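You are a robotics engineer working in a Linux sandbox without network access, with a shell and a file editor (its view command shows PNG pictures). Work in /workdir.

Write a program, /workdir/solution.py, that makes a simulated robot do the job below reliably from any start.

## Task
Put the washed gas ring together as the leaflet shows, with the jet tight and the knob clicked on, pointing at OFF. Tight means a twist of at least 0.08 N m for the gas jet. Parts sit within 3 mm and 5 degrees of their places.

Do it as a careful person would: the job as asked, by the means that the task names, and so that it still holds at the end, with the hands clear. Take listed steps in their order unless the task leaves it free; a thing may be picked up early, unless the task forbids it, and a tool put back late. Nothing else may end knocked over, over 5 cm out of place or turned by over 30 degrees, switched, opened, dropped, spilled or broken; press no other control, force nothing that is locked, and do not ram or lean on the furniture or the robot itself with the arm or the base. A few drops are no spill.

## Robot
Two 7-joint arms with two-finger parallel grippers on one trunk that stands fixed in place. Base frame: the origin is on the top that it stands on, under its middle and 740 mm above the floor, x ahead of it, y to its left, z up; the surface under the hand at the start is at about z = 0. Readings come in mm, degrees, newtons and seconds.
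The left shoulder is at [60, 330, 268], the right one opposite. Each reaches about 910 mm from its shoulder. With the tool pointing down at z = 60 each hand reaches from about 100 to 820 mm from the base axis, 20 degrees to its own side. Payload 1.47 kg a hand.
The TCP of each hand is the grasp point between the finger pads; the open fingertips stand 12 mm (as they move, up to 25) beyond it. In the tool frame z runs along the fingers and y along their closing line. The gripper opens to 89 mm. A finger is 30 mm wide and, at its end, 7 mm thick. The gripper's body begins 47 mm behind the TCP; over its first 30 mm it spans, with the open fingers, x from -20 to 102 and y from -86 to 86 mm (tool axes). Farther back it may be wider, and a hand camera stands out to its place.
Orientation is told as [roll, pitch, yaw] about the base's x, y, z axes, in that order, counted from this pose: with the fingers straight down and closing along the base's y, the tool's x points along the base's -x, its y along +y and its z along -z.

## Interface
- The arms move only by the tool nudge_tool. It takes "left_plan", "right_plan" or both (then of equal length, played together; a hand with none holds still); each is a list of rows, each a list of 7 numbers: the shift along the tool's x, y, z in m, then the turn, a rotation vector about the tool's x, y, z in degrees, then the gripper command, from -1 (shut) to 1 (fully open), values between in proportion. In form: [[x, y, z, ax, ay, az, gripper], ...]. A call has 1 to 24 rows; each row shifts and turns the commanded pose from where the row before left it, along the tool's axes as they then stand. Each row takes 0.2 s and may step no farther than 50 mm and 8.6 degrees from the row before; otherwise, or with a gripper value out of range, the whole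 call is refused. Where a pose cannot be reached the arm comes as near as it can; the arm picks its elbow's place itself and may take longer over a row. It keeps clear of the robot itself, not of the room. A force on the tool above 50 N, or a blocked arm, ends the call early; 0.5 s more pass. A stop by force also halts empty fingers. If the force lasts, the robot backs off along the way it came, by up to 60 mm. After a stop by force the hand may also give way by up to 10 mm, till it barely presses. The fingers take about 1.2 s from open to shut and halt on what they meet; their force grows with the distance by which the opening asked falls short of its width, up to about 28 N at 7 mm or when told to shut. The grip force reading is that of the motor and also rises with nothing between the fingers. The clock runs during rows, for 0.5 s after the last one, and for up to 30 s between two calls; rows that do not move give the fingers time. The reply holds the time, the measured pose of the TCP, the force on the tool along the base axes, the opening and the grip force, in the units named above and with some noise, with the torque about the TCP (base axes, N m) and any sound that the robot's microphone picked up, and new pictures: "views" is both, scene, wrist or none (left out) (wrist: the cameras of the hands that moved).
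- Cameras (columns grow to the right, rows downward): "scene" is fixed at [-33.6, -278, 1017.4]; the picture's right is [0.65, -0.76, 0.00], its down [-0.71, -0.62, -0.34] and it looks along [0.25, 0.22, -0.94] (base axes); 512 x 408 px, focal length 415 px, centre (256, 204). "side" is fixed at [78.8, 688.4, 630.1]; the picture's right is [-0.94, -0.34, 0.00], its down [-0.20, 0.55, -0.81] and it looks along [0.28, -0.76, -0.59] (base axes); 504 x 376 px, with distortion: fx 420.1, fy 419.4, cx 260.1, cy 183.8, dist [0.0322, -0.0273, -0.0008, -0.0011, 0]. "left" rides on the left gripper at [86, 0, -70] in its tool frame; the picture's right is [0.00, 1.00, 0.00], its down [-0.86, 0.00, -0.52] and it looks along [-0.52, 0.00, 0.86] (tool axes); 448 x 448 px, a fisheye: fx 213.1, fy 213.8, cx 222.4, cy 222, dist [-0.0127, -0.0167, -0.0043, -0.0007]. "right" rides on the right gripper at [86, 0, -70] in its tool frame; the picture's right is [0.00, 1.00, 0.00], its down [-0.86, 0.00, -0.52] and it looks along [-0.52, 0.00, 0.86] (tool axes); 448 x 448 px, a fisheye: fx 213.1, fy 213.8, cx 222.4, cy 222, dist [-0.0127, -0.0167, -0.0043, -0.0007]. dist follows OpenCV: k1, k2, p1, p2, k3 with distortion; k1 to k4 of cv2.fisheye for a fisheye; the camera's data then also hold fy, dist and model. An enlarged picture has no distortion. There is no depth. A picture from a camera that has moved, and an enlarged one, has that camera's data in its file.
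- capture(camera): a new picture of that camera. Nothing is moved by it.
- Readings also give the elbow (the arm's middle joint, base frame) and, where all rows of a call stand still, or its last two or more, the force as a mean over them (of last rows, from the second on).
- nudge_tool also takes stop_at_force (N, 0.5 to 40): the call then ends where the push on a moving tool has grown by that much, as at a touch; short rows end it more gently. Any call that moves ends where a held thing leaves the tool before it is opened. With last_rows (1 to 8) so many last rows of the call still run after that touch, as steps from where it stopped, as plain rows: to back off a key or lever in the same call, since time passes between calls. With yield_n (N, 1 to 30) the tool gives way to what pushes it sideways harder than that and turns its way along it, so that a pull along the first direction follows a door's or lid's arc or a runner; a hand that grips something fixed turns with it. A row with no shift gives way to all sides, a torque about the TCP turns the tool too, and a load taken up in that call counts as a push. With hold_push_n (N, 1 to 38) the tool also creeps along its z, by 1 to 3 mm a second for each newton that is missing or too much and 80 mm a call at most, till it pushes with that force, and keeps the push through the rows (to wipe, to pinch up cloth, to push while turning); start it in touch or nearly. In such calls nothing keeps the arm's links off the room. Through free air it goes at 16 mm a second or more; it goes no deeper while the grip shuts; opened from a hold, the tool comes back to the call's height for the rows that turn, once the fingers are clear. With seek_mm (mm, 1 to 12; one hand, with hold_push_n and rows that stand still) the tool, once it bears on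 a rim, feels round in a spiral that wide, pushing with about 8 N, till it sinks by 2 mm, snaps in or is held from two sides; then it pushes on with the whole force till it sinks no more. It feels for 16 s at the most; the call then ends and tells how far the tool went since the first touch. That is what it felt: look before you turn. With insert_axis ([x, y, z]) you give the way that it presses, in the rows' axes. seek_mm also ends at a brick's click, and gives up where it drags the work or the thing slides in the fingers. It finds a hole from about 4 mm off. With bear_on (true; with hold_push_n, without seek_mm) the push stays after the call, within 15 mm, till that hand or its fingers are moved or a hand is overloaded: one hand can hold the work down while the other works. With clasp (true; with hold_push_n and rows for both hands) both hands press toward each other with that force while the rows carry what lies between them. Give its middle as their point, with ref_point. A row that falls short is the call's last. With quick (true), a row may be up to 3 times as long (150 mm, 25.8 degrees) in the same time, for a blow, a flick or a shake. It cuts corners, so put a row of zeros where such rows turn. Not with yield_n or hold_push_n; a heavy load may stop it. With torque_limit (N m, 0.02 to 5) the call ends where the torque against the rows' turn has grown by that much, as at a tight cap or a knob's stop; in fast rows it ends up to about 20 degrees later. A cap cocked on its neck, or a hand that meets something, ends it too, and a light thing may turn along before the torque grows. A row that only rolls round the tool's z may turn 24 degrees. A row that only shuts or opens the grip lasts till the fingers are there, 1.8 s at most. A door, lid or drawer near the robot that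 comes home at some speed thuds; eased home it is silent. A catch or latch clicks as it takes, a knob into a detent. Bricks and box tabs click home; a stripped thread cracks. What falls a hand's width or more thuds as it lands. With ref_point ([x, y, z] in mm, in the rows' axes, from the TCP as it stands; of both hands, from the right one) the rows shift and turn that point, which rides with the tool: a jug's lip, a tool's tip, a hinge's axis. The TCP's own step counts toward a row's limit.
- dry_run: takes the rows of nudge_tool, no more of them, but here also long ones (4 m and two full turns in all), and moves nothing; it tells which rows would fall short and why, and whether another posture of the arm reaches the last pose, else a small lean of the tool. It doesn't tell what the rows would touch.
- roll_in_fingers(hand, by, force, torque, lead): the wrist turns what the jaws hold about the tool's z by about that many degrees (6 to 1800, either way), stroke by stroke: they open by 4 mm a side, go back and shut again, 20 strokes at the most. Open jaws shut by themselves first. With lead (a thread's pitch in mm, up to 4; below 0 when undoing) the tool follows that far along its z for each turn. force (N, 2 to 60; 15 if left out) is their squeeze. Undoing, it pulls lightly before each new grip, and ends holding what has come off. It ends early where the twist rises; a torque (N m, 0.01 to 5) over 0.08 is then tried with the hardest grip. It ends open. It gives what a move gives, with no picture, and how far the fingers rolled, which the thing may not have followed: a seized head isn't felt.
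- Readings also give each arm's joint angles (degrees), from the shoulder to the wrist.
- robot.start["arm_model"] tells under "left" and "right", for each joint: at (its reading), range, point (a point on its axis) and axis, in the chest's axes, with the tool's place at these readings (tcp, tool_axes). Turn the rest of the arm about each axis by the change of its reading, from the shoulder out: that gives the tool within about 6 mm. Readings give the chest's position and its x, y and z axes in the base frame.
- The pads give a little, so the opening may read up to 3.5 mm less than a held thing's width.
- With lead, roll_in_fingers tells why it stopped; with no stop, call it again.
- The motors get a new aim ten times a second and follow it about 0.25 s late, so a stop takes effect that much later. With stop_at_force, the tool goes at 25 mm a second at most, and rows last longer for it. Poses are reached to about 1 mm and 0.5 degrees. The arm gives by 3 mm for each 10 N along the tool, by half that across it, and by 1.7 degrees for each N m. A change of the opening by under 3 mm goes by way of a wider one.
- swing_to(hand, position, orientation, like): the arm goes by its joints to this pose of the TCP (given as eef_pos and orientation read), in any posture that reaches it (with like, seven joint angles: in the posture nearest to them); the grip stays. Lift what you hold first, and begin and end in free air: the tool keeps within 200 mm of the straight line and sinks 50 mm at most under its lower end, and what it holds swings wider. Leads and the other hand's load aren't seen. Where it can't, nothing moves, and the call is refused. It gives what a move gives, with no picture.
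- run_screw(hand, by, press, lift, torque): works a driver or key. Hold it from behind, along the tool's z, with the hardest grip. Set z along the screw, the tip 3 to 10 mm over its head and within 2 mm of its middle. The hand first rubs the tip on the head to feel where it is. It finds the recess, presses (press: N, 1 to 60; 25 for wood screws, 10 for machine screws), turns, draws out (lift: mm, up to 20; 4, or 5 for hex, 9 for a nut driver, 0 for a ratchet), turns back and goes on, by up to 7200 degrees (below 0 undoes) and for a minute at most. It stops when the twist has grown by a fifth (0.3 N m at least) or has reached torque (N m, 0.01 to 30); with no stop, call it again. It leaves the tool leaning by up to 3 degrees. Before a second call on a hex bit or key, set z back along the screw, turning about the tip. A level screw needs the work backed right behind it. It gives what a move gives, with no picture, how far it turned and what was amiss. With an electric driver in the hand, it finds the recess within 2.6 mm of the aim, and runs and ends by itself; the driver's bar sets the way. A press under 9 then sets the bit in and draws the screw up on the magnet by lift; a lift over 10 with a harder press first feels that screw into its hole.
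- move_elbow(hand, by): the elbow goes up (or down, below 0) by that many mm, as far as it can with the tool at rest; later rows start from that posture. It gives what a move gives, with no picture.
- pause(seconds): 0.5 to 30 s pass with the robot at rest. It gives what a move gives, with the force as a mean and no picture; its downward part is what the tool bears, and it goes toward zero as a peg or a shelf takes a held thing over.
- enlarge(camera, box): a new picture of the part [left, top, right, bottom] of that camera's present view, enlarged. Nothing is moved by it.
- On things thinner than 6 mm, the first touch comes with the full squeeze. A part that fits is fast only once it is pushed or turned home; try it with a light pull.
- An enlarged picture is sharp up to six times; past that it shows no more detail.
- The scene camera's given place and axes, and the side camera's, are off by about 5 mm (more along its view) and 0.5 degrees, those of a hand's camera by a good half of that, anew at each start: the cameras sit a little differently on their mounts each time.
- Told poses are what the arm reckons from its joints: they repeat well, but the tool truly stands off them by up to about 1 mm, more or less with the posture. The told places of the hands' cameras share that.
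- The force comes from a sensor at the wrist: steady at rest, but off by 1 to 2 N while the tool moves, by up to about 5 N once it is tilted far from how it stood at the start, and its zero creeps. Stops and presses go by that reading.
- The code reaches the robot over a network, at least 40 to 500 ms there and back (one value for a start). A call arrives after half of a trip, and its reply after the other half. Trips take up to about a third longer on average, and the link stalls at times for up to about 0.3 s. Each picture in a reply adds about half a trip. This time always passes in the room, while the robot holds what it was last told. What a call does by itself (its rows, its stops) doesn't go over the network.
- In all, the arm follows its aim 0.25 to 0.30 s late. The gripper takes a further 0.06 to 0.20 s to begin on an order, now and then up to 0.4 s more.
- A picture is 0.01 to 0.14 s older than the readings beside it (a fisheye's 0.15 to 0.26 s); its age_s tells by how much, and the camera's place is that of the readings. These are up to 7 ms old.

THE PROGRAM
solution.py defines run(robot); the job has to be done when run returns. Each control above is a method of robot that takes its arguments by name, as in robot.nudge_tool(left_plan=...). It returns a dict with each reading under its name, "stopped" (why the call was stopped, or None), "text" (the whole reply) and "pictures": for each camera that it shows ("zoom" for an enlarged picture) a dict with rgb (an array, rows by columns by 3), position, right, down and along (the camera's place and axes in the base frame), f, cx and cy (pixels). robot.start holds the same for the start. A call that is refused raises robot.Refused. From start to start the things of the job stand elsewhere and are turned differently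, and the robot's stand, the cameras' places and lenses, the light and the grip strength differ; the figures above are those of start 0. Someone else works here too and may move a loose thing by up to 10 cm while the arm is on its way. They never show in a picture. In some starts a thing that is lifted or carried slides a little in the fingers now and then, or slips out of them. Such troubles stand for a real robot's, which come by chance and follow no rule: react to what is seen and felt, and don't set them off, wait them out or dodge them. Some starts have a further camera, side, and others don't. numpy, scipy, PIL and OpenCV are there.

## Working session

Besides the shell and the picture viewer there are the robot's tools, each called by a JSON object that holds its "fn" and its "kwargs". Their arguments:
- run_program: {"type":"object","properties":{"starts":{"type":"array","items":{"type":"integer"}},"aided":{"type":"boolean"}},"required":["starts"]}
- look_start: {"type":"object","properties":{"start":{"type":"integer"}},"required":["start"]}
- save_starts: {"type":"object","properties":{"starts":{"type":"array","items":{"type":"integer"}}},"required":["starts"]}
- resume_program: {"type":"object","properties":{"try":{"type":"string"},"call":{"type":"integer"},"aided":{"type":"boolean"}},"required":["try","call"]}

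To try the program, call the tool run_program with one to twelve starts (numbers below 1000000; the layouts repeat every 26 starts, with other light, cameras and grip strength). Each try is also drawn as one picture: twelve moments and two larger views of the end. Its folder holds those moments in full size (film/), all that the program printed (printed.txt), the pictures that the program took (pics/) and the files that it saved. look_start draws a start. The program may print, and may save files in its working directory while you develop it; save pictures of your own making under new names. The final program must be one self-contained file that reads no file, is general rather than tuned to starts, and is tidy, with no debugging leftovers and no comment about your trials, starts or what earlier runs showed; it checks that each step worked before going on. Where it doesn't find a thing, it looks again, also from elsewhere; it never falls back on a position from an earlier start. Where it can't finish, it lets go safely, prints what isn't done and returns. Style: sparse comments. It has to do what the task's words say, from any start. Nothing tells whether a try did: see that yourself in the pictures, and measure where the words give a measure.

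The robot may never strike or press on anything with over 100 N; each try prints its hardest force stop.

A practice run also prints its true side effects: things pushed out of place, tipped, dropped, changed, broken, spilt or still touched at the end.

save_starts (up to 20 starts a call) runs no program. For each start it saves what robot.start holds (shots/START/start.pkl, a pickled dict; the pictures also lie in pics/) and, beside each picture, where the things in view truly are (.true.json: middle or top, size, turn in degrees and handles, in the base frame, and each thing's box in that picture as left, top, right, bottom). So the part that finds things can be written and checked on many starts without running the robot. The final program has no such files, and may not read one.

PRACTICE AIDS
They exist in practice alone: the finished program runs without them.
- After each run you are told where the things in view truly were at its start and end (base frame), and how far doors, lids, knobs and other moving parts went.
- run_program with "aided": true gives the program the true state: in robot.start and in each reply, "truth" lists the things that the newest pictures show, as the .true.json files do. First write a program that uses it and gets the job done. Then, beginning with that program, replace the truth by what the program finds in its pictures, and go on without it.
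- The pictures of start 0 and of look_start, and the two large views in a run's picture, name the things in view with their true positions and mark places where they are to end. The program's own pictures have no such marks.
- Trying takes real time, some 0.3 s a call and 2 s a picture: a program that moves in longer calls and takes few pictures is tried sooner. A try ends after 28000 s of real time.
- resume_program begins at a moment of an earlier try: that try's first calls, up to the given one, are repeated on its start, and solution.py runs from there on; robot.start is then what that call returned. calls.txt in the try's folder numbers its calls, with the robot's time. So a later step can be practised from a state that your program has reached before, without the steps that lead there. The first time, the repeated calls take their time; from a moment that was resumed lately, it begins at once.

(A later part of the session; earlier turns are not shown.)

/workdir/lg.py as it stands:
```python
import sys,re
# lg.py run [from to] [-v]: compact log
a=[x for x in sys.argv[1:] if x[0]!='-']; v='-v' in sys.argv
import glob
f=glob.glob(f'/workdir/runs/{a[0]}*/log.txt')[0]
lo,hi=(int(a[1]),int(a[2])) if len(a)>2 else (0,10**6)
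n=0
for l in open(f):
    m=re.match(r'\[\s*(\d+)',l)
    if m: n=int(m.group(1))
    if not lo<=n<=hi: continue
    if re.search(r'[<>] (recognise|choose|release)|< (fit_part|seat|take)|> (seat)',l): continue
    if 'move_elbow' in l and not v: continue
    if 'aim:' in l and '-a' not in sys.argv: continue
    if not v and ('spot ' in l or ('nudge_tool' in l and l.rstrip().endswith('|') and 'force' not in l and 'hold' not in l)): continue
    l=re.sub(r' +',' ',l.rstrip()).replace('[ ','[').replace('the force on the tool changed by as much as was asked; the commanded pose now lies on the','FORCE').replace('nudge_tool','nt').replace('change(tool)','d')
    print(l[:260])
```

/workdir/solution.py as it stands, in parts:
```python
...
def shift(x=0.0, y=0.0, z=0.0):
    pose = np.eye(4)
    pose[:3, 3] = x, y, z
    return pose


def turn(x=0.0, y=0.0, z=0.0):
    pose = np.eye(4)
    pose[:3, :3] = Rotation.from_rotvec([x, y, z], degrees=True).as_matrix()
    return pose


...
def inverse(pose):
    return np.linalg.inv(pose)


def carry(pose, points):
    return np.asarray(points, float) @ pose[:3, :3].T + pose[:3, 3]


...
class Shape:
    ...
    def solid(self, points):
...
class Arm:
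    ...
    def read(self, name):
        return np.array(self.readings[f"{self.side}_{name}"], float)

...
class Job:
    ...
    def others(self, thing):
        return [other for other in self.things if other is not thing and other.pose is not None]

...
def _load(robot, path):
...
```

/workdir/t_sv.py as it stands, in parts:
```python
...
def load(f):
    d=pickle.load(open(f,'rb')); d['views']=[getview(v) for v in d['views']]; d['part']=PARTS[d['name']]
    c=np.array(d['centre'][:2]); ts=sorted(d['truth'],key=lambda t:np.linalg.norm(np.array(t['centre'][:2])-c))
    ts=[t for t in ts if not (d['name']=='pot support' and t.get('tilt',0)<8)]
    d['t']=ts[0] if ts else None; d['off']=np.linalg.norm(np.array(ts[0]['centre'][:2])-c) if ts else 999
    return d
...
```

```bash
cd /workdir && python3 lg.py 028_start111 262 330 -v | cut -c1-330 | head -70; grep -E "recognise draining" runs/028_start111/log.txt | cut -c1-260 | head
```

```text
[262 462.0] nt r 16 [305.3 -375.1 140.7] [0. 1. -85.4] F [-0.3 -0.5 0. ] T [0.08 -0.06 -0.01] w 26.0 E 350 |
[263 465.9] FIT sight pot support score 0.50 n 166 d [4.73 -0.22 0. 0. -0. 0.27] in body [-108.9 -286.54 11.58 0.75 0.81 -85.9 ]
[263 465.9] FIT sight pot support score 0.56 n 168 d [1.46 0.21 -0. 0. 0. 0.24] in body [-109.32 -280.81 11.53 0.75 0.81 -85.87]
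[265 465.9] nt r 2 [304. -365.4 140.5] [0. 1. -85.4] F [-0.2 -0.5 0.4] T [0.08 -0.04 -0.01] w 26.0 E 353 |
[266 467.7] FIT sight pot support score 0.60 n 168 d [-2.62 -0.06 -0. 0. -0. -0.03] in body [-109.18 -283.43 11.48 0.75 0.81 -85.85]
[266 467.7] FIT sight pot support score 0.50 n 168 d [1.4 -0.2 0. -0. -0. -0.01] in body [-109.62 -277.19 11.55 0.75 0.81 -85.86]
[268 467.7] nt r 3 [304.4 -367.5 111.8] [0. 1. -85.4] F [-0.5 -0.5 0.3] T [0.07 -0.08 -0.01] w 26.0 E 351 |
[269 469.7] FIT sight pot support score 0.53 n 168 d [3.74 0.1 0. 0. -0. -0.03] in body [-109.37 -279.69 11.55 0.75 0.81 -85.82]
[270 469.7] nt r 2 [304.8 -364.8 111.8] [0. 1. -85.4] F [-0.2 -0.7 0.2] T [0.11 -0.03 -0.01] w 26.0 E 352 |
[271 471.1] nt r 11 {'stop_at_force': 8} [305. -363.7 86. ] [-0.1 1. -85.4] F [-0.3 -0.6 0.2] T [0.1 -0.05 -0.01] w 26.0 E 355 |
[272 474.0] nt r 1 [304.9 -363.7 85.9] [-0.1 1. -85.4] F [-0.8 -0.1 0. ] T [0.04 -0.05 -0.02] w 10.0 E 353 |
[273 475.5] nt r 5 [304.6 -364. 115.9] [-0.1 1. -85.4] F [-0.1 -0.5 -1.1] T [0.13 -0.02 -0.01] w 10.0 E 352 |
[274 477.2] FIT inspect_load pot support score 0.51 n 144 d [-1.68 0.56 -0.71 0.03 -0.86 0.04] in body [-108.97 -281.62 42.22 0.08 0.13 -85.86]
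[274 477.2] TOOK pot support w 10 z 50 tool tilt 1 part tilt 0
[274 477.2] > insert pot support[304.42 -356.6 42.22 0.08 0.13 -85.72] gas ring body[412.74 -74.72 0. 0. 0. 0.13] . 19 0 5
[277 477.2] nt r 19 [473.3 -11.1 170.2] [0.1 1.9 -134.5] F [2.5 1.9 11.1] T [-0.09 0.13 0. ] w 10.0 E 480 |
[278 484.0] nt r 2 [473.4 -11.6 166.8] [0.1 2.8 -134.6] F [6.4 6.5 16.9] T [0. -0.01 -0.02] w 10.0 E 480 |
[279 485.2] move_elbow r 0 {'hand': 'right', 'by': 300} [473.7 -11.3 166. ] [0.2 3.1 -134.5] F [5.7 6.6 13.3] T [0.12 -0.1 -0.03] w 9.5 E 534 | right hand out of reach, approached as far as the arm can: row 1
[281 486.6] nt r 2 [474. -12.7 166.4] [0. 3.1 -134.6] F [9.5 10.8 17. ] T [0.24 -0.14 -0.08] w 10.0 E 533 |
[282 487.9] nt r 2 [470.9 -15.7 161.4] [-0.1 1.6 -134.7] F [9.5 10. 17.8] T [0.19 -0.1 -0.04] w 9.5 E 530 |
[283 488.9] FIT sight gas ring body score 0.57 n 407 d [-0.47 -0.09 -0.01 0. -0. -0.12] in body [-0.4 -0.27 -0. 0. 0. 0.12]
[284 488.9] FIT inspect_load pot support score 0.44 n 144 d [2.93 -0.34 1.59 -0.01 1.02 -0.62] in body [66.73 66.87 86.29 2.07 0.86 -134.64]
[285 488.9] nt r 3 [467.1 -20.8 159.2] [-0.7 16. -134.9] F [6.1 7.5 17.3] T [0.08 0.01 -0.08] w 9.5 E 549 |
[286 492.6] nt r 2 [466.6 -20.6 159.2] [-0.4 16.4 -134.5] F [5.2 5.3 15. ] T [0. -0.01 -0.03] w 9.5 E 550 |
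[286 493.7] ! TROUBLE in insert the right arm cannot reach its aim
[286 493.7] > back_off pot support[475.79 -11.61 86.28 0.79 0.21 -134.54] False
[287 493.7] nt r 3 [461.1 -26.9 177.6] [-0.5 15.3 -134.5] F [-0.1 -0.7 -1.2] T [0.13 -0.03 0.01] w 9.5 E 554 |
[288 495.0] move_elbow r 0 {'hand': 'right', 'by': 300} [461.4 -27.2 177. ] [-0.5 15.3 -134.5] F [-0.4 -0.5 -0.9] T [0.09 -0.07 -0.01] w 9.5 E 559 | right hand out of reach, approached as far as the arm can: row 1
[288 496.8] < back_off pot support[469.52 -19.12 103.85 -0.55 -0.22 -134.51] = None
[288 496.8] > set_down pot support[469.52 -19.12 103.85 -0.55 -0.22 -134.51]
[288 496.8] > insert pot support[469.52 -19.12 103.85 -0.55 -0.22 -134.51] draining holder[375.46 -380.73 0. 0. 0. -175.5 ] . 20
[291 496.8] nt r 21 [306.3 -379.3 116.3] [-0.9 17.1 -85.8] F [-0.8 -0.6 -0.9] T [0.1 -0.12 -0.05] w 9.5 E 541 |
[292 502.1] FIT sight draining holder score 0.21 n 202 d [2.83 -0.37 0.88 0.07 -0. -0.24] in body [-38.81 -302.64 0. 0. -0. -175.5 ]
[292 502.1] ! TROUBLE in insert the draining holder is not where it was
[292 502.1] ! TROUBLE in set_down the draining holder is not where it was
[292 502.1] > back_off pot support[304.91 -365.62 43.55 0.69 1.37 -85.7 ] False
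[293 502.1] nt r 3 [306.6 -379.4 146.1] [-0.6 16.9 -85.5] F [-0.5 -0.6 -1.4] T [0.13 -0.06 -0.03] w 9.5 E 532 |
[294 503.7] move_elbow r 0 {'hand': 'right', 'by': 300} [306.8 -379.4 145.8] [-0.6 16.9 -85.5] F [-0.6 -0.5 -1.1] T [0.09 -0.08 -0.03] w 9.5 E 540 | right hand out of reach, approached as far as the arm can: row 1
[294 504.9] < back_off pot support[305.74 -365.95 73. 0.77 0.99 -85.48] = None
[294 504.9] > set_down pot support[305.74 -365.95 73. 0.77 0.99 -85.48]
[294 504.9] > insert pot support[305.74 -365.95 73. 0.77 0.99 -85.48] draining holder[375.46 -380.73 0. 0. 0. -175.5 ] . 20
[297 504.9] nt r 4 [306.5 -379.5 116.5] [-0.6 16.9 -85.5] F [-0.5 -0.7 -1.1] T [0.13 -0.07 -0.03] w 9.5 E 544 |
[298 506.7] FIT sight draining holder score 0.24 n 203 d [2.31 -0.54 0.71 0.04 -0. -0.12] in body [-38.95 -303.21 0. 0. -0. -175.63]
[298 506.7] ! TROUBLE in insert the draining holder is not where it was
[298 506.7] ! TROUBLE in set_down the draining holder is not where it was
[298 506.7] > back_off pot support[305.44 -366.05 43.7 0.77 0.99 -85.48] True
[299 506.7] nt r 3 [306.8 -380. 146.5] [-0.6 16.9 -85.5] F [-0.4 -0.6 -1.1] T [0.11 -0.06 -0.03] w 9.5 E 536 |
[300 508.4] move_elbow r 0 {'hand': 'right', 'by': 300} [306.7 -379.8 146.8] [-0.6 16.9 -85.5] F [-0.3 -0.3 -1.2] T [0.07 -0.05 -0.02] w 9.5 E 541 | right hand out of reach, approached as far as the arm can: row 1
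[300 509.5] < back_off pot support[305.64 -366.35 74. 0.77 0.99 -85.48] = None
[300 509.5] > set_down pot support[305.64 -366.35 74. 0.77 0.99 -85.48]
[300 509.5] > insert pot support[305.64 -366.35 74. 0.77 0.99 -85.48] draining holder[375.46 -380.73 0. 0. 0. -175.5 ] . 20
[303 509.5] nt r 4 [306.1 -379.2 116.9] [-0.6 16.9 -85.5] F [-0.5 -0.5 -1.2] T [0.11 -0.08 -0.04] w 9.5 E 545 |
[304 511.5] FIT sight draining holder score 0.23 n 200 d [0.29 -0.13 0.09 0.03 -0. -0.1 ] in body [-38.37 -305.28 0. 0. -0. -175.65]
[304 511.5] ! TROUBLE in insert the draining holder is not where it was
[304 511.5] ! TROUBLE in set_down the draining holder is not where it was
[304 511.5] > back_off pot support[305.04 -365.75 44.1 0.77 0.99 -85.48] True
[305 511.5] nt r 3 [306.1 -378.9 147.2] [-0.4 16.8 -85.5] F [-0.4 -0.3 -1.1] T [0.06 -0.06 -0.03] w 9.5 E 534 |
[306 513.1] move_elbow r 0 {'hand': 'right', 'by': 300} [306.6 -379.3 146.2] [-0.4 16.8 -85.5] F [-0.4 -0.6 -1. ] T [0.11 -0.06 -0.04] w 9.5 E 540 | right hand out of reach, approached as far as the arm can: row 1
[306 514.2] < back_off pot support[305.81 -365.96 73.38 0.85 0.77 -85.54] = None
[306 514.2] > set_down pot support[305.81 -365.96 73.38 0.85 0.77 -85.54]
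[306 514.2] > insert pot support[305.81 -365.96 73.38 0.85 0.77 -85.54] draining holder[375.46 -380.73 0. 0. 0. -175.5 ] . 20
[309 514.2] nt r 4 [306.5 -379.3 116.7] [-0.4 16.8 -85.5] F [-0.8 -0.6 -0.9] T [0.11 -0.11 -0.05] w 9.5 E 544 |
[310 516.1] FIT sight draining holder score 0.23 n 200 d [1.45 -0.44 0.44 0.18 -0. -0.59] in body [-38.77 -304.1 0. 0. -0. -175.14]
[310 516.1] ! TROUBLE in insert the draining holder is not where it was
[310 516.1] ! TROUBLE in set_down the draining holder is not where it was
[310 516.1] > back_off pot support[305.71 -365.96 43.88 0.85 0.77 -85.54] True
[311 516.1] nt r 2 [306.3 -379.9 146.8] [-0.4 16.8 -85.5] F [-0.5 -0.1 -0.9] T [0.04 -0.09 -0.04] w 9.5 E 532 |
[312 517.6] move_elbow r 0 {'hand': 'right', 'by': 300} [306.1 -379.2 146.4] [-0.5 16.9 -85.5] F [-0.3 -0.6 -0.7] T [0.09 -0.05 -0.03] w 9.5 E 539 | right hand out of reach, approached as far as the arm can: row 1
[312 518.7] < back_off pot support[305.17 -365.74 73.6 0.84 0.92 -85.51] = None
[312 518.7] > set_down pot support[305.17 -365.74 73.6 0.84 0.92 -85.51]
[ 29   59.4] > recognise draining holder .
[ 29   59.4] < recognise draining holder[ 379.36 -375.75   -0.      0.      0.      4.28] = True
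[258  451.7] > recognise draining holder[ 379.36 -375.75   -0.      0.      0.      4.28] .
[258  451.7] < recognise draining holder[ 375.46 -380.73    0.      0.      0.   -175.5 ] = True
```

```bash
cd /workdir && grep -E "spot dr" runs/028_start111/log.txt | cut -c1-260 | head; for d in runs/028_start*; do echo $d; grep -E "spot dr|< recognise draining" $d/log.txt | cut -c1-200 | head -8; done
```

```text
[ 29   59.4]    spot draining holder [(0.5, [379.0, -376.0, -0.0, 4.0])]
[ 29   59.4]    spot draining holder [(0.47, [379.0, -376.0, -0.0, 4.0])]
[258  451.7]    spot draining holder [(0.41, [375.0, -381.0, 0.0, -176.0]), (0.6, [375.0, -380.0, 0.0, 4.0]), (0.29, [330.0, -384.0, 0.0, -175.0])]
runs/028_start105
[ 28   59.8]    spot draining holder [(0.55, [365.0, -481.0, -0.0, -5.0]), (0.29, [365.0, -481.0, 0.0, 175.0])]
[ 28   59.8]    spot draining holder [(0.61, [364.0, -481.0, -0.0, -5.0]), (0.32, [364.0, -481.0, -0.0, 175.0])]
[ 28   59.8] < recognise draining holder[ 364.44 -480.89   -0.      0.      0.     -5.4 ] = True
[265  528.6]    spot draining holder [(0.65, [364.0, -482.0, 0.0, -5.0]), (0.39, [364.0, -484.0, -0.0, 175.0]), (0.4, [410.0, -486.0, 0.0, -5.0])]
[265  528.6] < recognise draining holder[ 364.02 -482.33    0.     -0.     -0.     -4.84] = True
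runs/028_start106
[ 29   62.1]    spot draining holder [(0.38, [360.0, -396.0, 0.0, -179.0]), (0.66, [360.0, -397.0, 0.0, 1.0])]
[ 29   62.1]    spot draining holder [(0.37, [360.0, -396.0, 0.0, -179.0]), (0.65, [360.0, -397.0, 0.0, 1.0])]
[ 29   62.1] < recognise draining holder[ 359.81 -396.5     0.      0.     -0.      1.12] = True
[271  555.1]    spot draining holder [(0.39, [360.0, -396.0, -0.0, -178.0]), (0.64, [360.0, -396.0, -0.0, 2.0])]
[271  555.1] < recognise draining holder[ 360.34 -395.82   -0.     -0.      0.      1.62] = True
runs/028_start111
[ 29   59.4]    spot draining holder [(0.5, [379.0, -376.0, -0.0, 4.0])]
[ 29   59.4]    spot draining holder [(0.47, [379.0, -376.0, -0.0, 4.0])]
[ 29   59.4] < recognise draining holder[ 379.36 -375.75   -0.      0.      0.      4.28] = True
[258  451.7]    spot draining holder [(0.41, [375.0, -381.0, 0.0, -176.0]), (0.6, [375.0, -380.0, 0.0, 4.0]), (0.29, [330.0, -384.0, 0.0, -175.0])]
[258  451.7] < recognise draining holder[ 375.46 -380.73    0.      0.      0.   -175.5 ] = True
runs/028_start112
[ 28   54.7]    spot draining holder [(0.59, [400.0, -488.0, -0.0, -3.0]), (0.32, [400.0, -484.0, -0.0, 177.0]), (0.36, [354.0, -486.0, -0.0, -3.0])]
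[ 28   54.7] < recognise draining holder[ 400.18 -488.03   -0.      0.      0.     -3.02] = True
[276  452.5]    spot draining holder [(0.6, [401.0, -490.0, -0.0, -3.0]), (0.35, [401.0, -491.0, -0.0, 176.0]), (0.35, [447.0, -492.0, 0.0, -3.0])]
[276  452.5] < recognise draining holder[ 400.18 -488.03   -0.      0.      0.     -3.02] = False
[285  459.7]    spot draining holder [(0.58, [400.0, -488.0, -0.0, -3.0]), (0.32, [401.0, -484.0, -0.0, 177.0]), (0.35, [354.0, -486.0, -0.0, -3.0])]
[285  459.7] < recognise draining holder[ 400.23 -488.     -0.      0.      0.     -3.04] = True
runs/028_start113
[ 28   60.6]    spot draining holder [(0.63, [451.0, -495.0, 0.0, -3.0]), (0.3, [451.0, -491.0, 0.0, 177.0])]
[ 28   60.6] < recognise draining holder[ 450.98 -495.11    0.     -0.      0.     -2.65] = True
[265  523.3]    spot draining holder [(0.6, [447.0, -492.0, 0.0, -3.0]), (0.33, [447.0, -494.0, -0.0, 176.0]), (0.36, [401.0, -490.0, 0.0, -3.0])]
[265  523.3] < recognise draining holder[ 447.06 -492.5     0.     -0.      0.     -3.03] = True
runs/028_start114
[ 26   48.8]    spot draining holder [(0.5, [342.0, -670.0, -0.0, -2.0])]
[ 26   48.8]    spot draining holder [(0.36, [342.0, -669.0, -0.0, 179.0]), (0.64, [342.0, -670.0, -0.0, -2.0])]
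[ 26   48.8] < recognise draining holder[ 342.03 -669.74   -0.     -0.     -0.     -2.  ] = True
[339  565.9] < recognise draining holder[ 342.03 -669.74   -0.     -0.     -0.     -2.  ] = False
[348  572.4]    spot draining holder [(0.51, [342.0, -670.0, -0.0, -2.0])]
[348  572.4]    spot draining holder [(0.34, [342.0, -668.0, -0.0, 179.0]), (0.65, [342.0, -670.0, -0.0, -2.0])]
[348  572.4] < recognise draining holder[ 342.05 -669.77   -0.     -0.     -0.     -2.05] = True
runs/028_start115
[ 28   58.9]    spot draining holder [(0.49, [433.0, -479.0, -0.0, 5.0])]
[ 28   58.9] < recognise draining holder[ 432.64 -478.76   -0.      0.      0.      4.67] = True
[248  498.7]    spot draining holder [(0.33, [432.0, -483.0, 0.0, -176.0]), (0.6, [432.0, -482.0, 0.0, 5.0])]
[248  498.7] < recognise draining holder[ 432.09 -481.73    0.     -0.     -0.      4.73] = True
runs/028_start117
[ 26   50.0]    spot draining holder [(0.66, [335.0, -683.0, -0.0, -5.0]), (0.44, [336.0, -675.0, -0.0, 175.0])]
[ 26   50.0]    spot draining holder [(0.67, [335.0, -683.0, -0.0, -5.0]), (0.33, [335.0, -683.0, -0.0, 175.0])]
[ 26   50.0] < recognise draining holder[ 335.17 -682.95   -0.     -0.      0.     -4.74] = True
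[259  456.1]    spot draining holder [(0.59, [334.0, -685.0, 0.0, -5.0]), (0.34, [334.0, -686.0, 0.0, 176.0]), (0.39, [288.0, -681.0, 0.0, -5.0])]
[259  456.1] < recognise draining holder[ 287.89 -680.93    0.     -0.      0.     -4.62] = True
[346  580.4]    spot draining holder [(0.49, [339.0, -681.0, -0.0, -6.0])]
[346  580.4] < recognise draining holder[ 338.9  -681.31   -0.     -0.      0.     -6.4 ] = True
[355  591.5]    spot draining holder [(0.73, [339.0, -682.0, -0.0, -6.0]), (0.4, [289.0, -676.0, -0.0, -6.0])]
runs/028_start118
[ 29   57.7]    spot draining holder [(0.28, [274.0, -336.0, 0.0, -176.0]), (0.5, [274.0, -336.0, 0.0, 4.0])]
[ 29   57.7]    spot draining holder [(0.31, [273.0, -332.0, -0.0, -177.0]), (0.56, [274.0, -336.0, -0.0, 4.0])]
[ 29   57.7] < recognise draining holder[ 273.73 -336.35   -0.      0.      0.      3.57] = True
[271  469.3]    spot draining holder [(0.33, [271.0, -339.0, -0.0, -177.0]), (0.58, [271.0, -338.0, 0.0, 3.0])]
[271  469.3] < recognise draining holder[ 270.53 -337.72    0.     -0.     -0.      3.49] = True
runs/028_start119
[ 28   55.4]    spot draining holder [(0.59, [327.0, -492.0, -0.0, -2.0]), (0.37, [327.0, -492.0, -0.0, 178.0]), (0.37, [281.0, -491.0, 0.0, -2.0])]
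[ 28   55.4]    spot draining holder [(0.35, [327.0, -488.0, -0.0, 178.0]), (0.61, [327.0, -492.0, 0.0, -2.0]), (0.39, [281.0, -491.0, 0.0, -2.0])]
[ 28   55.4] < recognise draining holder[ 326.66 -492.28    0.      0.      0.     -1.92] = True
[289  481.4]    spot draining holder [(0.31, [326.0, -495.0, -0.0, 178.0]), (0.54, [326.0, -493.0, -0.0, -2.0]), (0.35, [372.0, -494.0, 0.0, -2.0])]
[289  481.4] < recognise draining holder[ 325.67 -492.77   -0.     -0.     -0.     -1.59] = True
```

```bash
cd /workdir && cat > t_cr.py <<'E'
import pickle,sys
src=open('solution.py').read()
exec(src)
import glob
class R:
    start=pickle.load(open("/workdir/shots/16/start.pkl","rb"))
job,idx=_load(R,glob.glob('runs/028_start117/state08_*.pkl')[0])
h=job.holder
pose=shift(334,-685)@turn(z=-5)
for z in (2.5,0,-2,-4):
    pts=carry(shift(z=z)@pose,h.part.hull)
    print(z,[(o.part.name,round(o.part.solid(carry(inverse(o.pose),pts)).mean(),3)) for o in job.others(h) if o.part.solid(carry(inverse(o.pose),pts)).any()],(pts[:,2]<0).mean())
E
python3 t_cr.py
```

```text
2.5 [('pot support', np.float64(0.021)), ('pot support', np.float64(0.021)), ('pot support', np.float64(0.021)), ('pot support', np.float64(0.019))] 0.0
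0 [('pot support', np.float64(0.019)), ('pot support', np.float64(0.019)), ('pot support', np.float64(0.02)), ('pot support', np.float64(0.018))] 0.0
-2 [('pot support', np.float64(0.009)), ('pot support', np.float64(0.009)), ('pot support', np.float64(0.009)), ('pot support', np.float64(0.008))] 0.15
-4 [('pot support', np.float64(0.009)), ('pot support', np.float64(0.009)), ('pot support', np.float64(0.009)), ('pot support', np.float64(0.008))] 0.15
```

```bash
cd /workdir && python3 lg.py 028_start106 298 420 | cut -c1-230 | grep -v "nt r" | head -70; cat t_sv.py
```

```text
[298 613.7] > take pot support[383.89 -415.16 11.5 -0.8 0.78 91.61] . .
[301 619.5] FIT sight pot support score 0.78 n 177 d [-0.29 -0.03 -0. -0. 0. 0.04] in body [-29.45 -339.68 11.5 -0.8 0.78 91.44]
[301 619.5] FIT sight pot support score 0.78 n 177 d [0.83 0.01 0. -0. 0. 0.04] in body [-29.45 -339.68 11.52 -0.8 0.78 91.44]
[304 621.9] FIT sight pot support score 0.86 n 136 d [-0.1 -0.21 0. -0. 0. 0.02] in body [-29.24 -339.58 11.5 -0.8 0.78 91.42]
[309 630.3] FIT inspect_load pot support score 0.83 n 152 d [0.05 -0.06 0.41 -0.15 0.21 -0.02] in body [-29.28 -338.94 41.19 -0.85 1.06 91.44]
[309 630.3] TOOK pot support w 10 z 50 tool tilt 1 part tilt 1
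[309 630.3] > insert pot support[384.08 -414.12 41.18 -0.85 1.06 91.57] gas ring body[412.58 -75.12 -0. 0. 0. 0.13] . 19 0 5
[313 635.3] FIT sight gas ring body score 0.66 n 371 d [-0.01 0.65 -0. 0. -0. -0.05] in body [-0.47 -0.45 0. -0. 0. 0.05]
[314 635.3] FIT inspect_load pot support score 0.59 n 154 d [0.41 -0.2 -0.76 0.34 0.14 -0.14] in body [65.46 -65.16 89.21 -1.34 0.3 134.83]
[318 641.1] FIT inspect_load pot support score 0.55 n 150 d [-0.59 0.03 -0.8 0.05 -0.25 0.16] in body [64.17 -63.35 80.66 -0.67 0.09 134.77]
[320 645.0] FIT inspect_load pot support score 0.56 n 129 d [0.12 -0.05 -0.5 0.06 -0.1 0.09] in body [63.55 -63.42 65.49 -0.97 -0.28 134.68]
[322 647.1] FIT sight gas ring body score 0.67 n 364 d [-0.17 0.14 -0. -0. -0. -0.01] in body [-0.22 0.02 0. -0. 0. 0.01]
[323 647.1] FIT inspect_load pot support score 0.58 n 154 d [1.25 0.16 -0.02 -0.25 0.58 -0.29] in body [64.12 -64.35 87.82 -1.53 0.3 134.95]
[327 652.8] FIT inspect_load pot support score 0.56 n 154 d [-0.24 0.27 -0.27 -0.33 -0.28 -0.29] in body [64.6 -64.25 80.4 -0.44 0.01 135.25]
[329 664.3] FIT inspect_load pot support score 0.56 n 130 d [-0.52 0.58 0.19 -0.51 -0.33 -0.65] in body [66.16 -65.45 65.28 -0.49 0.46 137. ]
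[331 666.4] FIT sight gas ring body score 0.64 n 362 d [-0.15 -0.18 0. -0. -0. 0.01] in body [0.02 0.23 0. -0. 0. -0.01]
[332 666.4] FIT inspect_load pot support score 0.57 n 151 d [2.2 -0.11 -0.95 -0.11 -0.11 -0.36] in body [68.08 -66.74 89.55 -0.37 0.43 137.47]
[336 672.2] FIT inspect_load pot support score 0.52 n 148 d [-1.41 0.19 -0.2 -0.09 0.01 -0.59] in body [66.09 -64.97 82.98 -1.75 -0.08 136.66]
[338 679.4] FIT inspect_load pot support score 0.56 n 127 d [-1.69 -0.33 -0.62 0.35 0.1 0.1 ] in body [65.89 -65.65 60.12 -2.23 -0.52 135.47]
[339 681.6] ! TROUBLE in insert the pot support does not go into its place
[339 681.6] > back_off pot support[478.41 -140.48 88.71 -2.27 -0.64 135.55] False
[341 684.3] < back_off pot support[478.01 -141.98 118.51 -2.27 -0.64 135.55] = None
[341 684.3] > set_down pot support[478.01 -141.98 118.51 -2.27 -0.64 135.55]
[341 684.3] > insert pot support[478.01 -141.98 118.51 -2.27 -0.64 135.55] draining holder[360.34 -395.82 -0. -0. 0. 1.62] . 20
[345 688.7] FIT sight draining holder score 0.76 n 237 d [0.58 -0.52 0.01 0. 0. -0.01] in body [-52.06 -320.91 -0. -0. -0. 1.45]
[346 688.7] FIT inspect_load pot support score 0.66 n 143 d [0.86 -0.28 0.37 0.07 0.08 1.1 ] in body [18.05 -339.31 41.94 -0.81 0.61 90.38]
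[350 694.8] FIT inspect_load pot support score 0.72 n 131 d [-0.06 -0.09 0.96 0.1 -0.3 -0.08] in body [17.98 -340.29 30.05 -0.89 0.69 91.46]
[351 698.9] < insert pot support[430.66 -415.58 12.51 -0.73 0.53 91.64] draining holder[360.86 -396.39 -0. -0. 0. 1.63] = None
[353 701.8] < set_down pot support[430.52 -415.58 12.41 -0.66 0.61 91.64] = None
[353 701.8] > search .
[353 701.8] < search = None
[354 703.0] > take pot support[430.52 -415.58 12.41 -0.66 0.61 91.64] . .
[357 704.6] FIT sight pot support score 0.88 n 138 d [-0.92 -0.13 -0. 0. -0. -0.07] in body [17.65 -339.39 12.4 -0.66 0.61 91.53]
[357 704.6] FIT sight pot support score 0.88 n 138 d [1.33 -0.08 0. 0. -0. -0.07] in body [17.65 -339.41 12.43 -0.66 0.61 91.53]
[360 707.0] FIT sight pot support score 0.95 n 138 d [0.33 -0.21 0. -0. -0. 0. ] in body [17.86 -339.72 12.41 -0.66 0.61 91.53]
[364 716.2] ! TROUBLE in take the right arm was stopped (stopped in row 5 (right hand): the held thing left the tool; the commanded pose is now the measured one)
[364 716.2] > back_off pot support[430.95 -414.88 42.1 -0.65 0.61 91.71] False
[367 720.3] < back_off pot support[430.95 -414.88 42.1 -0.65 0.61 91.71] = None
[367 720.3] > search .
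[367 720.3] < search = None
[367 720.3] > trace pot support[430.95 -414.88 42.1 -0.65 0.61 91.71]
[367 720.3] > make_out pot support[430.95 -414.88 42.1 -0.65 0.61 91.71] [430.95 -414.88 42.1 -0.65 0.61 91.71]
[367 720.3] > hand_views [430.24 -391.4 76.78] 3 77.02127178203499 76.77606830605555
[376 732.3] < hand_views = .
[376 732.3] SURVEY pot support [430.24 -391.4 76.78] 30 3 33s best [(4.8, [432.0, -391.0, 45.0]), (4.0, [404.0, -394.0, 59.0])] truth []
[376 732.3] settle [(6, [433.0, -390.0, 46.0])]
[376 732.3] < make_out pot support[430.95 -414.88 42.1 -0.65 0.61 91.71] = False
[376 732.3] > hand_views [430.24 -391.4 0. ] 3 150 0.0
[385 766.0] < hand_views = .
[385 766.0] SURVEY pot support [430.24 -391.4 0. ] 200 3 88s best [(4.2, [327.0, -517.0, 16.0]), (4.2, [328.0, -515.0, 17.0])] truth []
[385 766.0] > make_out pot support[430.95 -414.88 42.1 -0.65 0.61 91.71] [347.55 -552.26 25.87 -1.83 136.38 108.95]
[385 766.0] > hand_views [326.79 -517.18 16.23] 3 77.02127178203499 16.230127018922204
[394 809.5] < hand_views = .
[394 809.5] SURVEY pot support [326.79 -517.18 16.23] 30 3 27s best [(4.1, [326.0, -503.0, 27.0]), (4.0, [315.0, -498.0, 22.0])] truth []
[394 809.5] settle []
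[394 809.5] < make_out pot support[430.95 -414.88 42.1 -0.65 0.61 91.71] = False
[394 809.5] > hand_views [471.92 -405.32 0. ] 3 150 0.0
[403 836.2] < hand_views = .
[403 836.2] SURVEY pot support [471.92 -405.32 0. ] 200 3 78s best [(5.6, [427.0, -388.0, 43.0]), (4.7, [427.0, -385.0, 50.0])] truth []
[403 836.2] > make_out pot support[430.95 -414.88 42.1 -0.65 0.61 91.71] [423.59 -409.62 7.44 7.07 2.36 90.05]
[403 836.2] > hand_views [427.25 -388.47 43.4 ] 3 77.02127178203499 43.400000000000006
[412 879.3] < hand_views = .
[412 879.3] SURVEY pot support [427.25 -388.47 43.4 ] 30 3 34s best [(5.6, [427.0, -390.0, 47.0]), (4.6, [413.0, -396.0, 65.0])] truth []
[412 879.3] settle [(1, [429.0, -391.0, 46.0]), (1, [429.0, -391.0, 46.0])]
[412 879.3] < make_out pot support[430.95 -414.88 42.1 -0.65 0.61 91.71] = False
[412 879.3] > hand_views [291.92 -405.32 0. ] 3 150 0.0
from t_fit import *
import time
FILES=sorted(glob.glob('runs/027_*/survey*.pkl')+glob.glob('runs/0[3-9]*/survey*.pkl')+glob.glob('runs/02[89]*/survey*.pkl'))
def load(f):
    d=pickle.load(open(f,'rb')); d['views']=[getview(v) for v in d['views']]; d['part']=PARTS[d['name']]
    c=np.array(d['centre'][:2]); ts=sorted(d['truth'],key=lambda t:np.linalg.norm(np.array(t['centre'][:2])-c))
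    ts=[t for t in ts if not (d['name']=='pot support' and t.get('tilt',0)<8)]
    d['t']=ts[0] if ts else None; d['off']=np.linalg.norm(np.array(ts[0]['centre'][:2])-c) if ts else 999
    return d
if __name__=='__main__':
    C=collections.Counter()
    for i,f in enumerate(FILES):
        d=load(f); k=(d['name'],d['radius'],'pos' if d['off']<d['radius']+5 else 'neg',len(d['views'])); C[k]+=1
        if d['radius']==30 and d['off']<35 and d['name']=='pot support': print(i,f[9:],d['t']['centre'],d['t'].get('tilt'),d['t'].get('turn'),round(d['off']))
    print(d['t']); 
    for k in sorted(C): print(k,C[k],end='; ')
```

```bash
cd /workdir && python3 lg.py 028_start106 283 297 -v | cut -c1-250;  python3 lg.py 028_start106 312 340 -v | cut -c1-330; cat mont.py
```

```text
[283 573.4] FIT inspect_load pot support score 0.81 n 152 d [0.01 -0.29 0.36 0.08 0.07 0.2 ] in body [17.31 -337.93 41.34 -0.92 0.77 91.34]
[283 573.4] TOOK pot support w 10 z 50 tool tilt 1 part tilt 1
[283 573.4] > insert pot support[430.13 -413.07 41.34 -0.91 0.77 91.45] gas ring body[412.2 -75.17 -0. 0. 0. 0.11] . 19 0 5
[286 573.4] nt r 24 [495.4 -117.4 161.2] [0. 1. -166.] F [-0.7 0.2 -0.9] T [-0.04 -0.11 0.01] w 10.0 E 553 |
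[287 580.3] nt r 9 [471.1 -16.7 164.1] [0.1 0.9 -134.9] F [-0.5 0.2 -1.3] T [-0.03 -0.07 0.01] w 10.0 E 542 |
[288 583.0] FIT sight gas ring body score 0.66 n 413 d [0.31 0.24 0.01 0. 0. -0.03] in body [0.39 0.05 -0. 0. -0. 0.03]
[289 583.0] FIT inspect_load pot support score 0.71 n 149 d [0.08 0.24 -0.38 -0.38 -0.23 -0.17] in body [65.05 64.16 88.89 0.95 -0.16 -134.91]
[290 583.0] nt r 2 [471.1 -16.9 163.8] [-0.4 1.1 -134.9] F [-0.7 -0.1 -0.9] T [0.01 -0.12 0. ] w 10.0 E 544 |
[291 585.4] nt r 3 {'stop_at_force': 8} [471.3 -17.1 154.8] [-0.4 1.1 -134.9] F [-0.4 0.1 -1.4] T [-0.02 -0.06 0.01] w 10.0 E 541 |
[292 586.8] nt r 24 {'stop_at_force': 8} [471.2 -16.9 147.5] [-0.4 1. -134.9] F [-0.6 -0.1 -1.3] T [-0.03 -0.04 0. ] w 10.0 E 541 | stopped in row 11 (right hand): FORCE row's line, as far along as the tool got
[293 589.9] FIT inspect_load pot support score 0.68 n 134 d [0.53 0.05 0.08 -0.04 0.45 -0.05] in body [65.19 64.86 72.24 1.38 0.64 -134.85]
[294 589.9] nt r 8 {'hold_push_n': 12, 'insert_axis': [-0.021851972414894394, 0.00543348073035243, 0.9997464521511066], 'seek_mm': 3} [470.7 -17.5 132.3] [-0.2 3.2 -135.5] F [0.3 5.5 4.7] T [0.24 -0.13 0.1 ] w 10.0 E 541 | the right tool went since t
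[294 608.9] < insert pot support[479.44 -8.95 57.45 4.08 1.46 -135.29] gas ring body[412.58 -75.12 -0. 0. 0. 0.13] = None
[294 608.9] > finish pot support[479.44 -8.95 57.45 4.08 1.46 -135.29] pot support
[295 608.9] nt r 1 [470.6 -17.5 132.3] [-0.2 3.2 -135.5] F [-0.2 0.2 -0.2] T [-0.04 -0.04 0. ] w 16.4 E 541 |
[296 610.5] nt r 3 [469.7 -21.1 167.2] [-0.1 2.1 -135. ] F [-0.7 0. 0.4] T [0. -0.11 0. ] w 16.4 E 546 |
[296 612.0] > is_seated pot support[479.34 -8.95 57.45 4.08 1.46 -135.29] pot support
[297 612.0] FIT is_seated pot support score 0.81 n 140 d [0.04 0.37 -0.51 -0.13 -0.1 0.06] in body [65.33 64.81 58.01 1.13 0.29 -135.06]
[297 612.0] < is_seated pot support[477.49 -9.92 57.5 1.18 0.49 -134.87] = .
[297 612.0] < finish pot support[477.49 -9.92 57.5 1.18 0.49 -134.87] = None
[297 612.0] > fit_part pot support
[297 612.0] > search .
[297 612.0] < search = None
[312 630.3] nt r 15 [471.6 -134.5 163.5] [-0.2 0.7 134.6] F [-0.8 0.2 -0.9] T [-0.02 -0.14 0.01] w 10.0 E 560 |
[313 635.3] FIT sight gas ring body score 0.66 n 371 d [-0.01 0.65 -0. 0. -0. -0.05] in body [-0.47 -0.45 0. -0. 0. 0.05]
[314 635.3] FIT inspect_load pot support score 0.59 n 154 d [0.41 -0.2 -0.76 0.34 0.14 -0.14] in body [65.46 -65.16 89.21 -1.34 0.3 134.83]
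[315 635.3] nt r 2 [471.5 -134.6 163. ] [-0.1 0.7 134.6] F [-0.7 0. -0.8] T [-0.01 -0.13 0.01] w 10.0 E 559 |
[316 637.8] nt r 3 {'stop_at_force': 8} [471.4 -134.1 154.9] [-0.1 0.6 134.7] F [-2.3 0.5 1.2] T [0.09 -0.03 0.01] w 10.0 E 558 |
[317 639.2] nt r 24 {'stop_at_force': 8} [471.1 -133.3 154.2] [-0.1 0.4 134.7] F [-1.7 0.3 0.4] T [0.06 -0.07 0.02] w 10.0 E 558 | stopped in row 6 (right hand): FORCE row's line, as far along as the tool got
[318 641.1] FIT inspect_load pot support score 0.55 n 150 d [-0.59 0.03 -0.8 0.05 -0.25 0.16] in body [64.17 -63.35 80.66 -0.67 0.09 134.77]
[319 641.1] nt r 8 {'hold_push_n': 12, 'insert_axis': [-0.010969355553649964, 0.0001856331432395609, 0.9999398175785729], 'seek_mm': 3} [469.9 -133.4 138.5] [-0.4 0.6 134.7] F [-1.3 0.1 1.1] T [-0.01 -0.1 0.02] w 10.0 E 557 | the right tool went since the firs
[320 645.0] FIT inspect_load pot support score 0.56 n 129 d [0.12 -0.05 -0.5 0.06 -0.1 0.09] in body [63.55 -63.42 65.49 -0.97 -0.28 134.68]
[321 645.0] nt r 4 [469.5 -133.3 160.8] [-0.4 0.6 134.7] F [-0.9 0. -0.4] T [-0.01 -0.15 0.01] w 10.0 E 559 |
[322 647.1] FIT sight gas ring body score 0.67 n 364 d [-0.17 0.14 -0. -0. -0. -0.01] in body [-0.22 0.02 0. -0. 0. 0.01]
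[323 647.1] FIT inspect_load pot support score 0.58 n 154 d [1.25 0.16 -0.02 -0.25 0.58 -0.29] in body [64.12 -64.35 87.82 -1.53 0.3 134.95]
[324 647.1] nt r 2 [471.1 -133.9 161.4] [-0.4 0.6 134.7] F [-0.8 0. -0.8] T [-0.01 -0.13 0.01] w 10.0 E 559 |
[325 649.5] nt r 3 {'stop_at_force': 8} [471.2 -134. 154.2] [-0.6 0.2 134.7] F [-2. -0.8 2.8] T [0.03 -0.04 0.01] w 10.0 E 558 |
[326 651.0] nt r 24 {'stop_at_force': 8} [470.7 -133.9 153.2] [-0.6 0. 134.7] F [-1.6 0.6 -1.2] T [0.03 -0.04 0.01] w 10.0 E 558 | stopped in row 5 (right hand): FORCE row's line, as far along as the tool got
[327 652.8] FIT inspect_load pot support score 0.56 n 154 d [-0.24 0.27 -0.27 -0.33 -0.28 -0.29] in body [64.6 -64.25 80.4 -0.44 0.01 135.25]
[328 652.8] nt r 8 {'hold_push_n': 12, 'insert_axis': [-0.006759134585594691, 0.0029589126041420287, 0.9999727790974383], 'seek_mm': 3} [472.3 -134.9 138.2] [-0.8 0.5 135.8] F [-1.4 -0.5 0.5] T [-0.01 0.01 -0.01] w 10.0 E 557 | the right tool went since the fi
[329 664.3] FIT inspect_load pot support score 0.56 n 130 d [-0.52 0.58 0.19 -0.51 -0.33 -0.65] in body [66.16 -65.45 65.28 -0.49 0.46 137. ]
[330 664.3] nt r 4 [472.5 -134.6 161.5] [-0.9 0.5 135.9] F [-1. -0.2 -0.9] T [0.02 -0.16 0.01] w 10.0 E 560 |
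[331 666.4] FIT sight gas ring body score 0.64 n 362 d [-0.15 -0.18 0. -0. -0. 0.01] in body [0.02 0.23 0. -0. 0. -0.01]
[332 666.4] FIT inspect_load pot support score 0.57 n 151 d [2.2 -0.11 -0.95 -0.11 -0.11 -0.36] in body [68.08 -66.74 89.55 -0.37 0.43 137.47]
[333 666.4] nt r 2 [468.7 -132.6 159.8] [-1.8 1.5 134.6] F [-0.6 -0.1 -1.1] T [0.03 -0.1 0.03] w 10.0 E 560 |
[334 668.8] nt r 3 {'stop_at_force': 8} [469.7 -132.9 154.8] [-1.8 1.7 134.6] F [-0.3 -2.3 5.4] T [-0.19 -0.05 0.03] w 10.0 E 560 |
[335 670.3] nt r 24 {'stop_at_force': 8} [470.3 -133.6 154.6] [-1.8 1.3 134.5] F [-0.4 -0.9 0.8] T [-0.09 -0.1 0.02] w 10.0 E 560 | stopped in row 6 (right hand): FORCE row's line, as far along as the tool got
[336 672.2] FIT inspect_load pot support score 0.52 n 148 d [-1.41 0.19 -0.2 -0.09 0.01 -0.59] in body [66.09 -64.97 82.98 -1.75 -0.08 136.66]
[337 672.2] nt r 8 {'hold_push_n': 12, 'insert_axis': [-0.022129097458534648, 0.026841013559200166, 0.999394748353613], 'seek_mm': 3} [470.6 -135.4 138. ] [-1.6 0.8 134.5] F [-0.8 -0.4 1. ] T [-0.03 -0.01 0.02] w 10.0 E 558 | the right tool went since the firs
[338 679.4] FIT inspect_load pot support score 0.56 n 127 d [-1.69 -0.33 -0.62 0.35 0.1 0.1 ] in body [65.89 -65.65 60.12 -2.23 -0.52 135.47]
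[339 679.4] nt r 4 [470.9 -135.2 166.6] [-1.7 0.8 134.4] F [-0.7 -0.1 -1. ] T [0.01 -0.12 0.01] w 10.0 E 561 |
[339 681.6] ! TROUBLE in insert the pot support does not go into its place
[339 681.6] > back_off pot support[478.41 -140.48 88.71 -2.27 -0.64 135.55] False
[340 681.6] nt r 3 [470.6 -136.9 196.6] [-1.7 0.8 134.4] F [-0.6 0.1 -1.1] T [-0.02 -0.1 0.01] w 10.0 E 563 |
import sys,os
from PIL import Image, ImageDraw
def mont(fs,out,cols=3,rot=0,sz=448):
    rows=(len(fs)+cols-1)//cols
    im=Image.new('RGB',(sz*cols,sz*rows))
    for i,f in enumerate(fs):
        a=Image.open(f).convert('RGB').rotate(rot); k=sz/max(a.size); a=a.resize((int(a.size[0]*k),int(a.size[1]*k)),Image.LANCZOS)
        ImageDraw.Draw(a).text((3,3),'/'.join(f.split('/')[-3:])[-45:],fill=(0,255,0))
        im.paste(a,((i%cols)*sz,(i//cols)*sz))
    im.save(out)
if __name__=='__main__':
    mont(sys.argv[5:],sys.argv[1],int(sys.argv[2]),int(sys.argv[3]),int(sys.argv[4]))
```

```bash
cd /workdir && grep -E "^\[(319|328|337|294) " runs/028_start106/log.txt | grep nudge | sed 's/.*|//' ; R=runs/028_start106; python3 mont.py m.png 3 0 600 $R/f289_inspect_load_support.jpg $R/f314_inspect_load_support.jpg $R/f318_inspect_load_support.jpg $R/f320_inspect_load_support.jpg $R/f336_inspect_load_support.jpg $R/f338_inspect_load_support.jpg
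```

```text
 the right tool went since the first touch: [-0.4, -0.9, -0.4]
 the right tool went since the first touch: [-1.3, 0.1, -15.8] stopped in row 8 (right hand): it sank and bears again, or is held from two sides; the commanded pose is now the measured one
 the right tool went since the first touch: [1.4, -1.6, -0.3] stopped in row 8 (right hand): it sank and bears again, or is held from two sides; the commanded pose is now the measured one
 the right tool went since the first touch: [0.6, -2.2, -16.5] stopped in row 8 (right hand): it sank and bears again, or is held from two sides; the commanded pose is now the measured one
```

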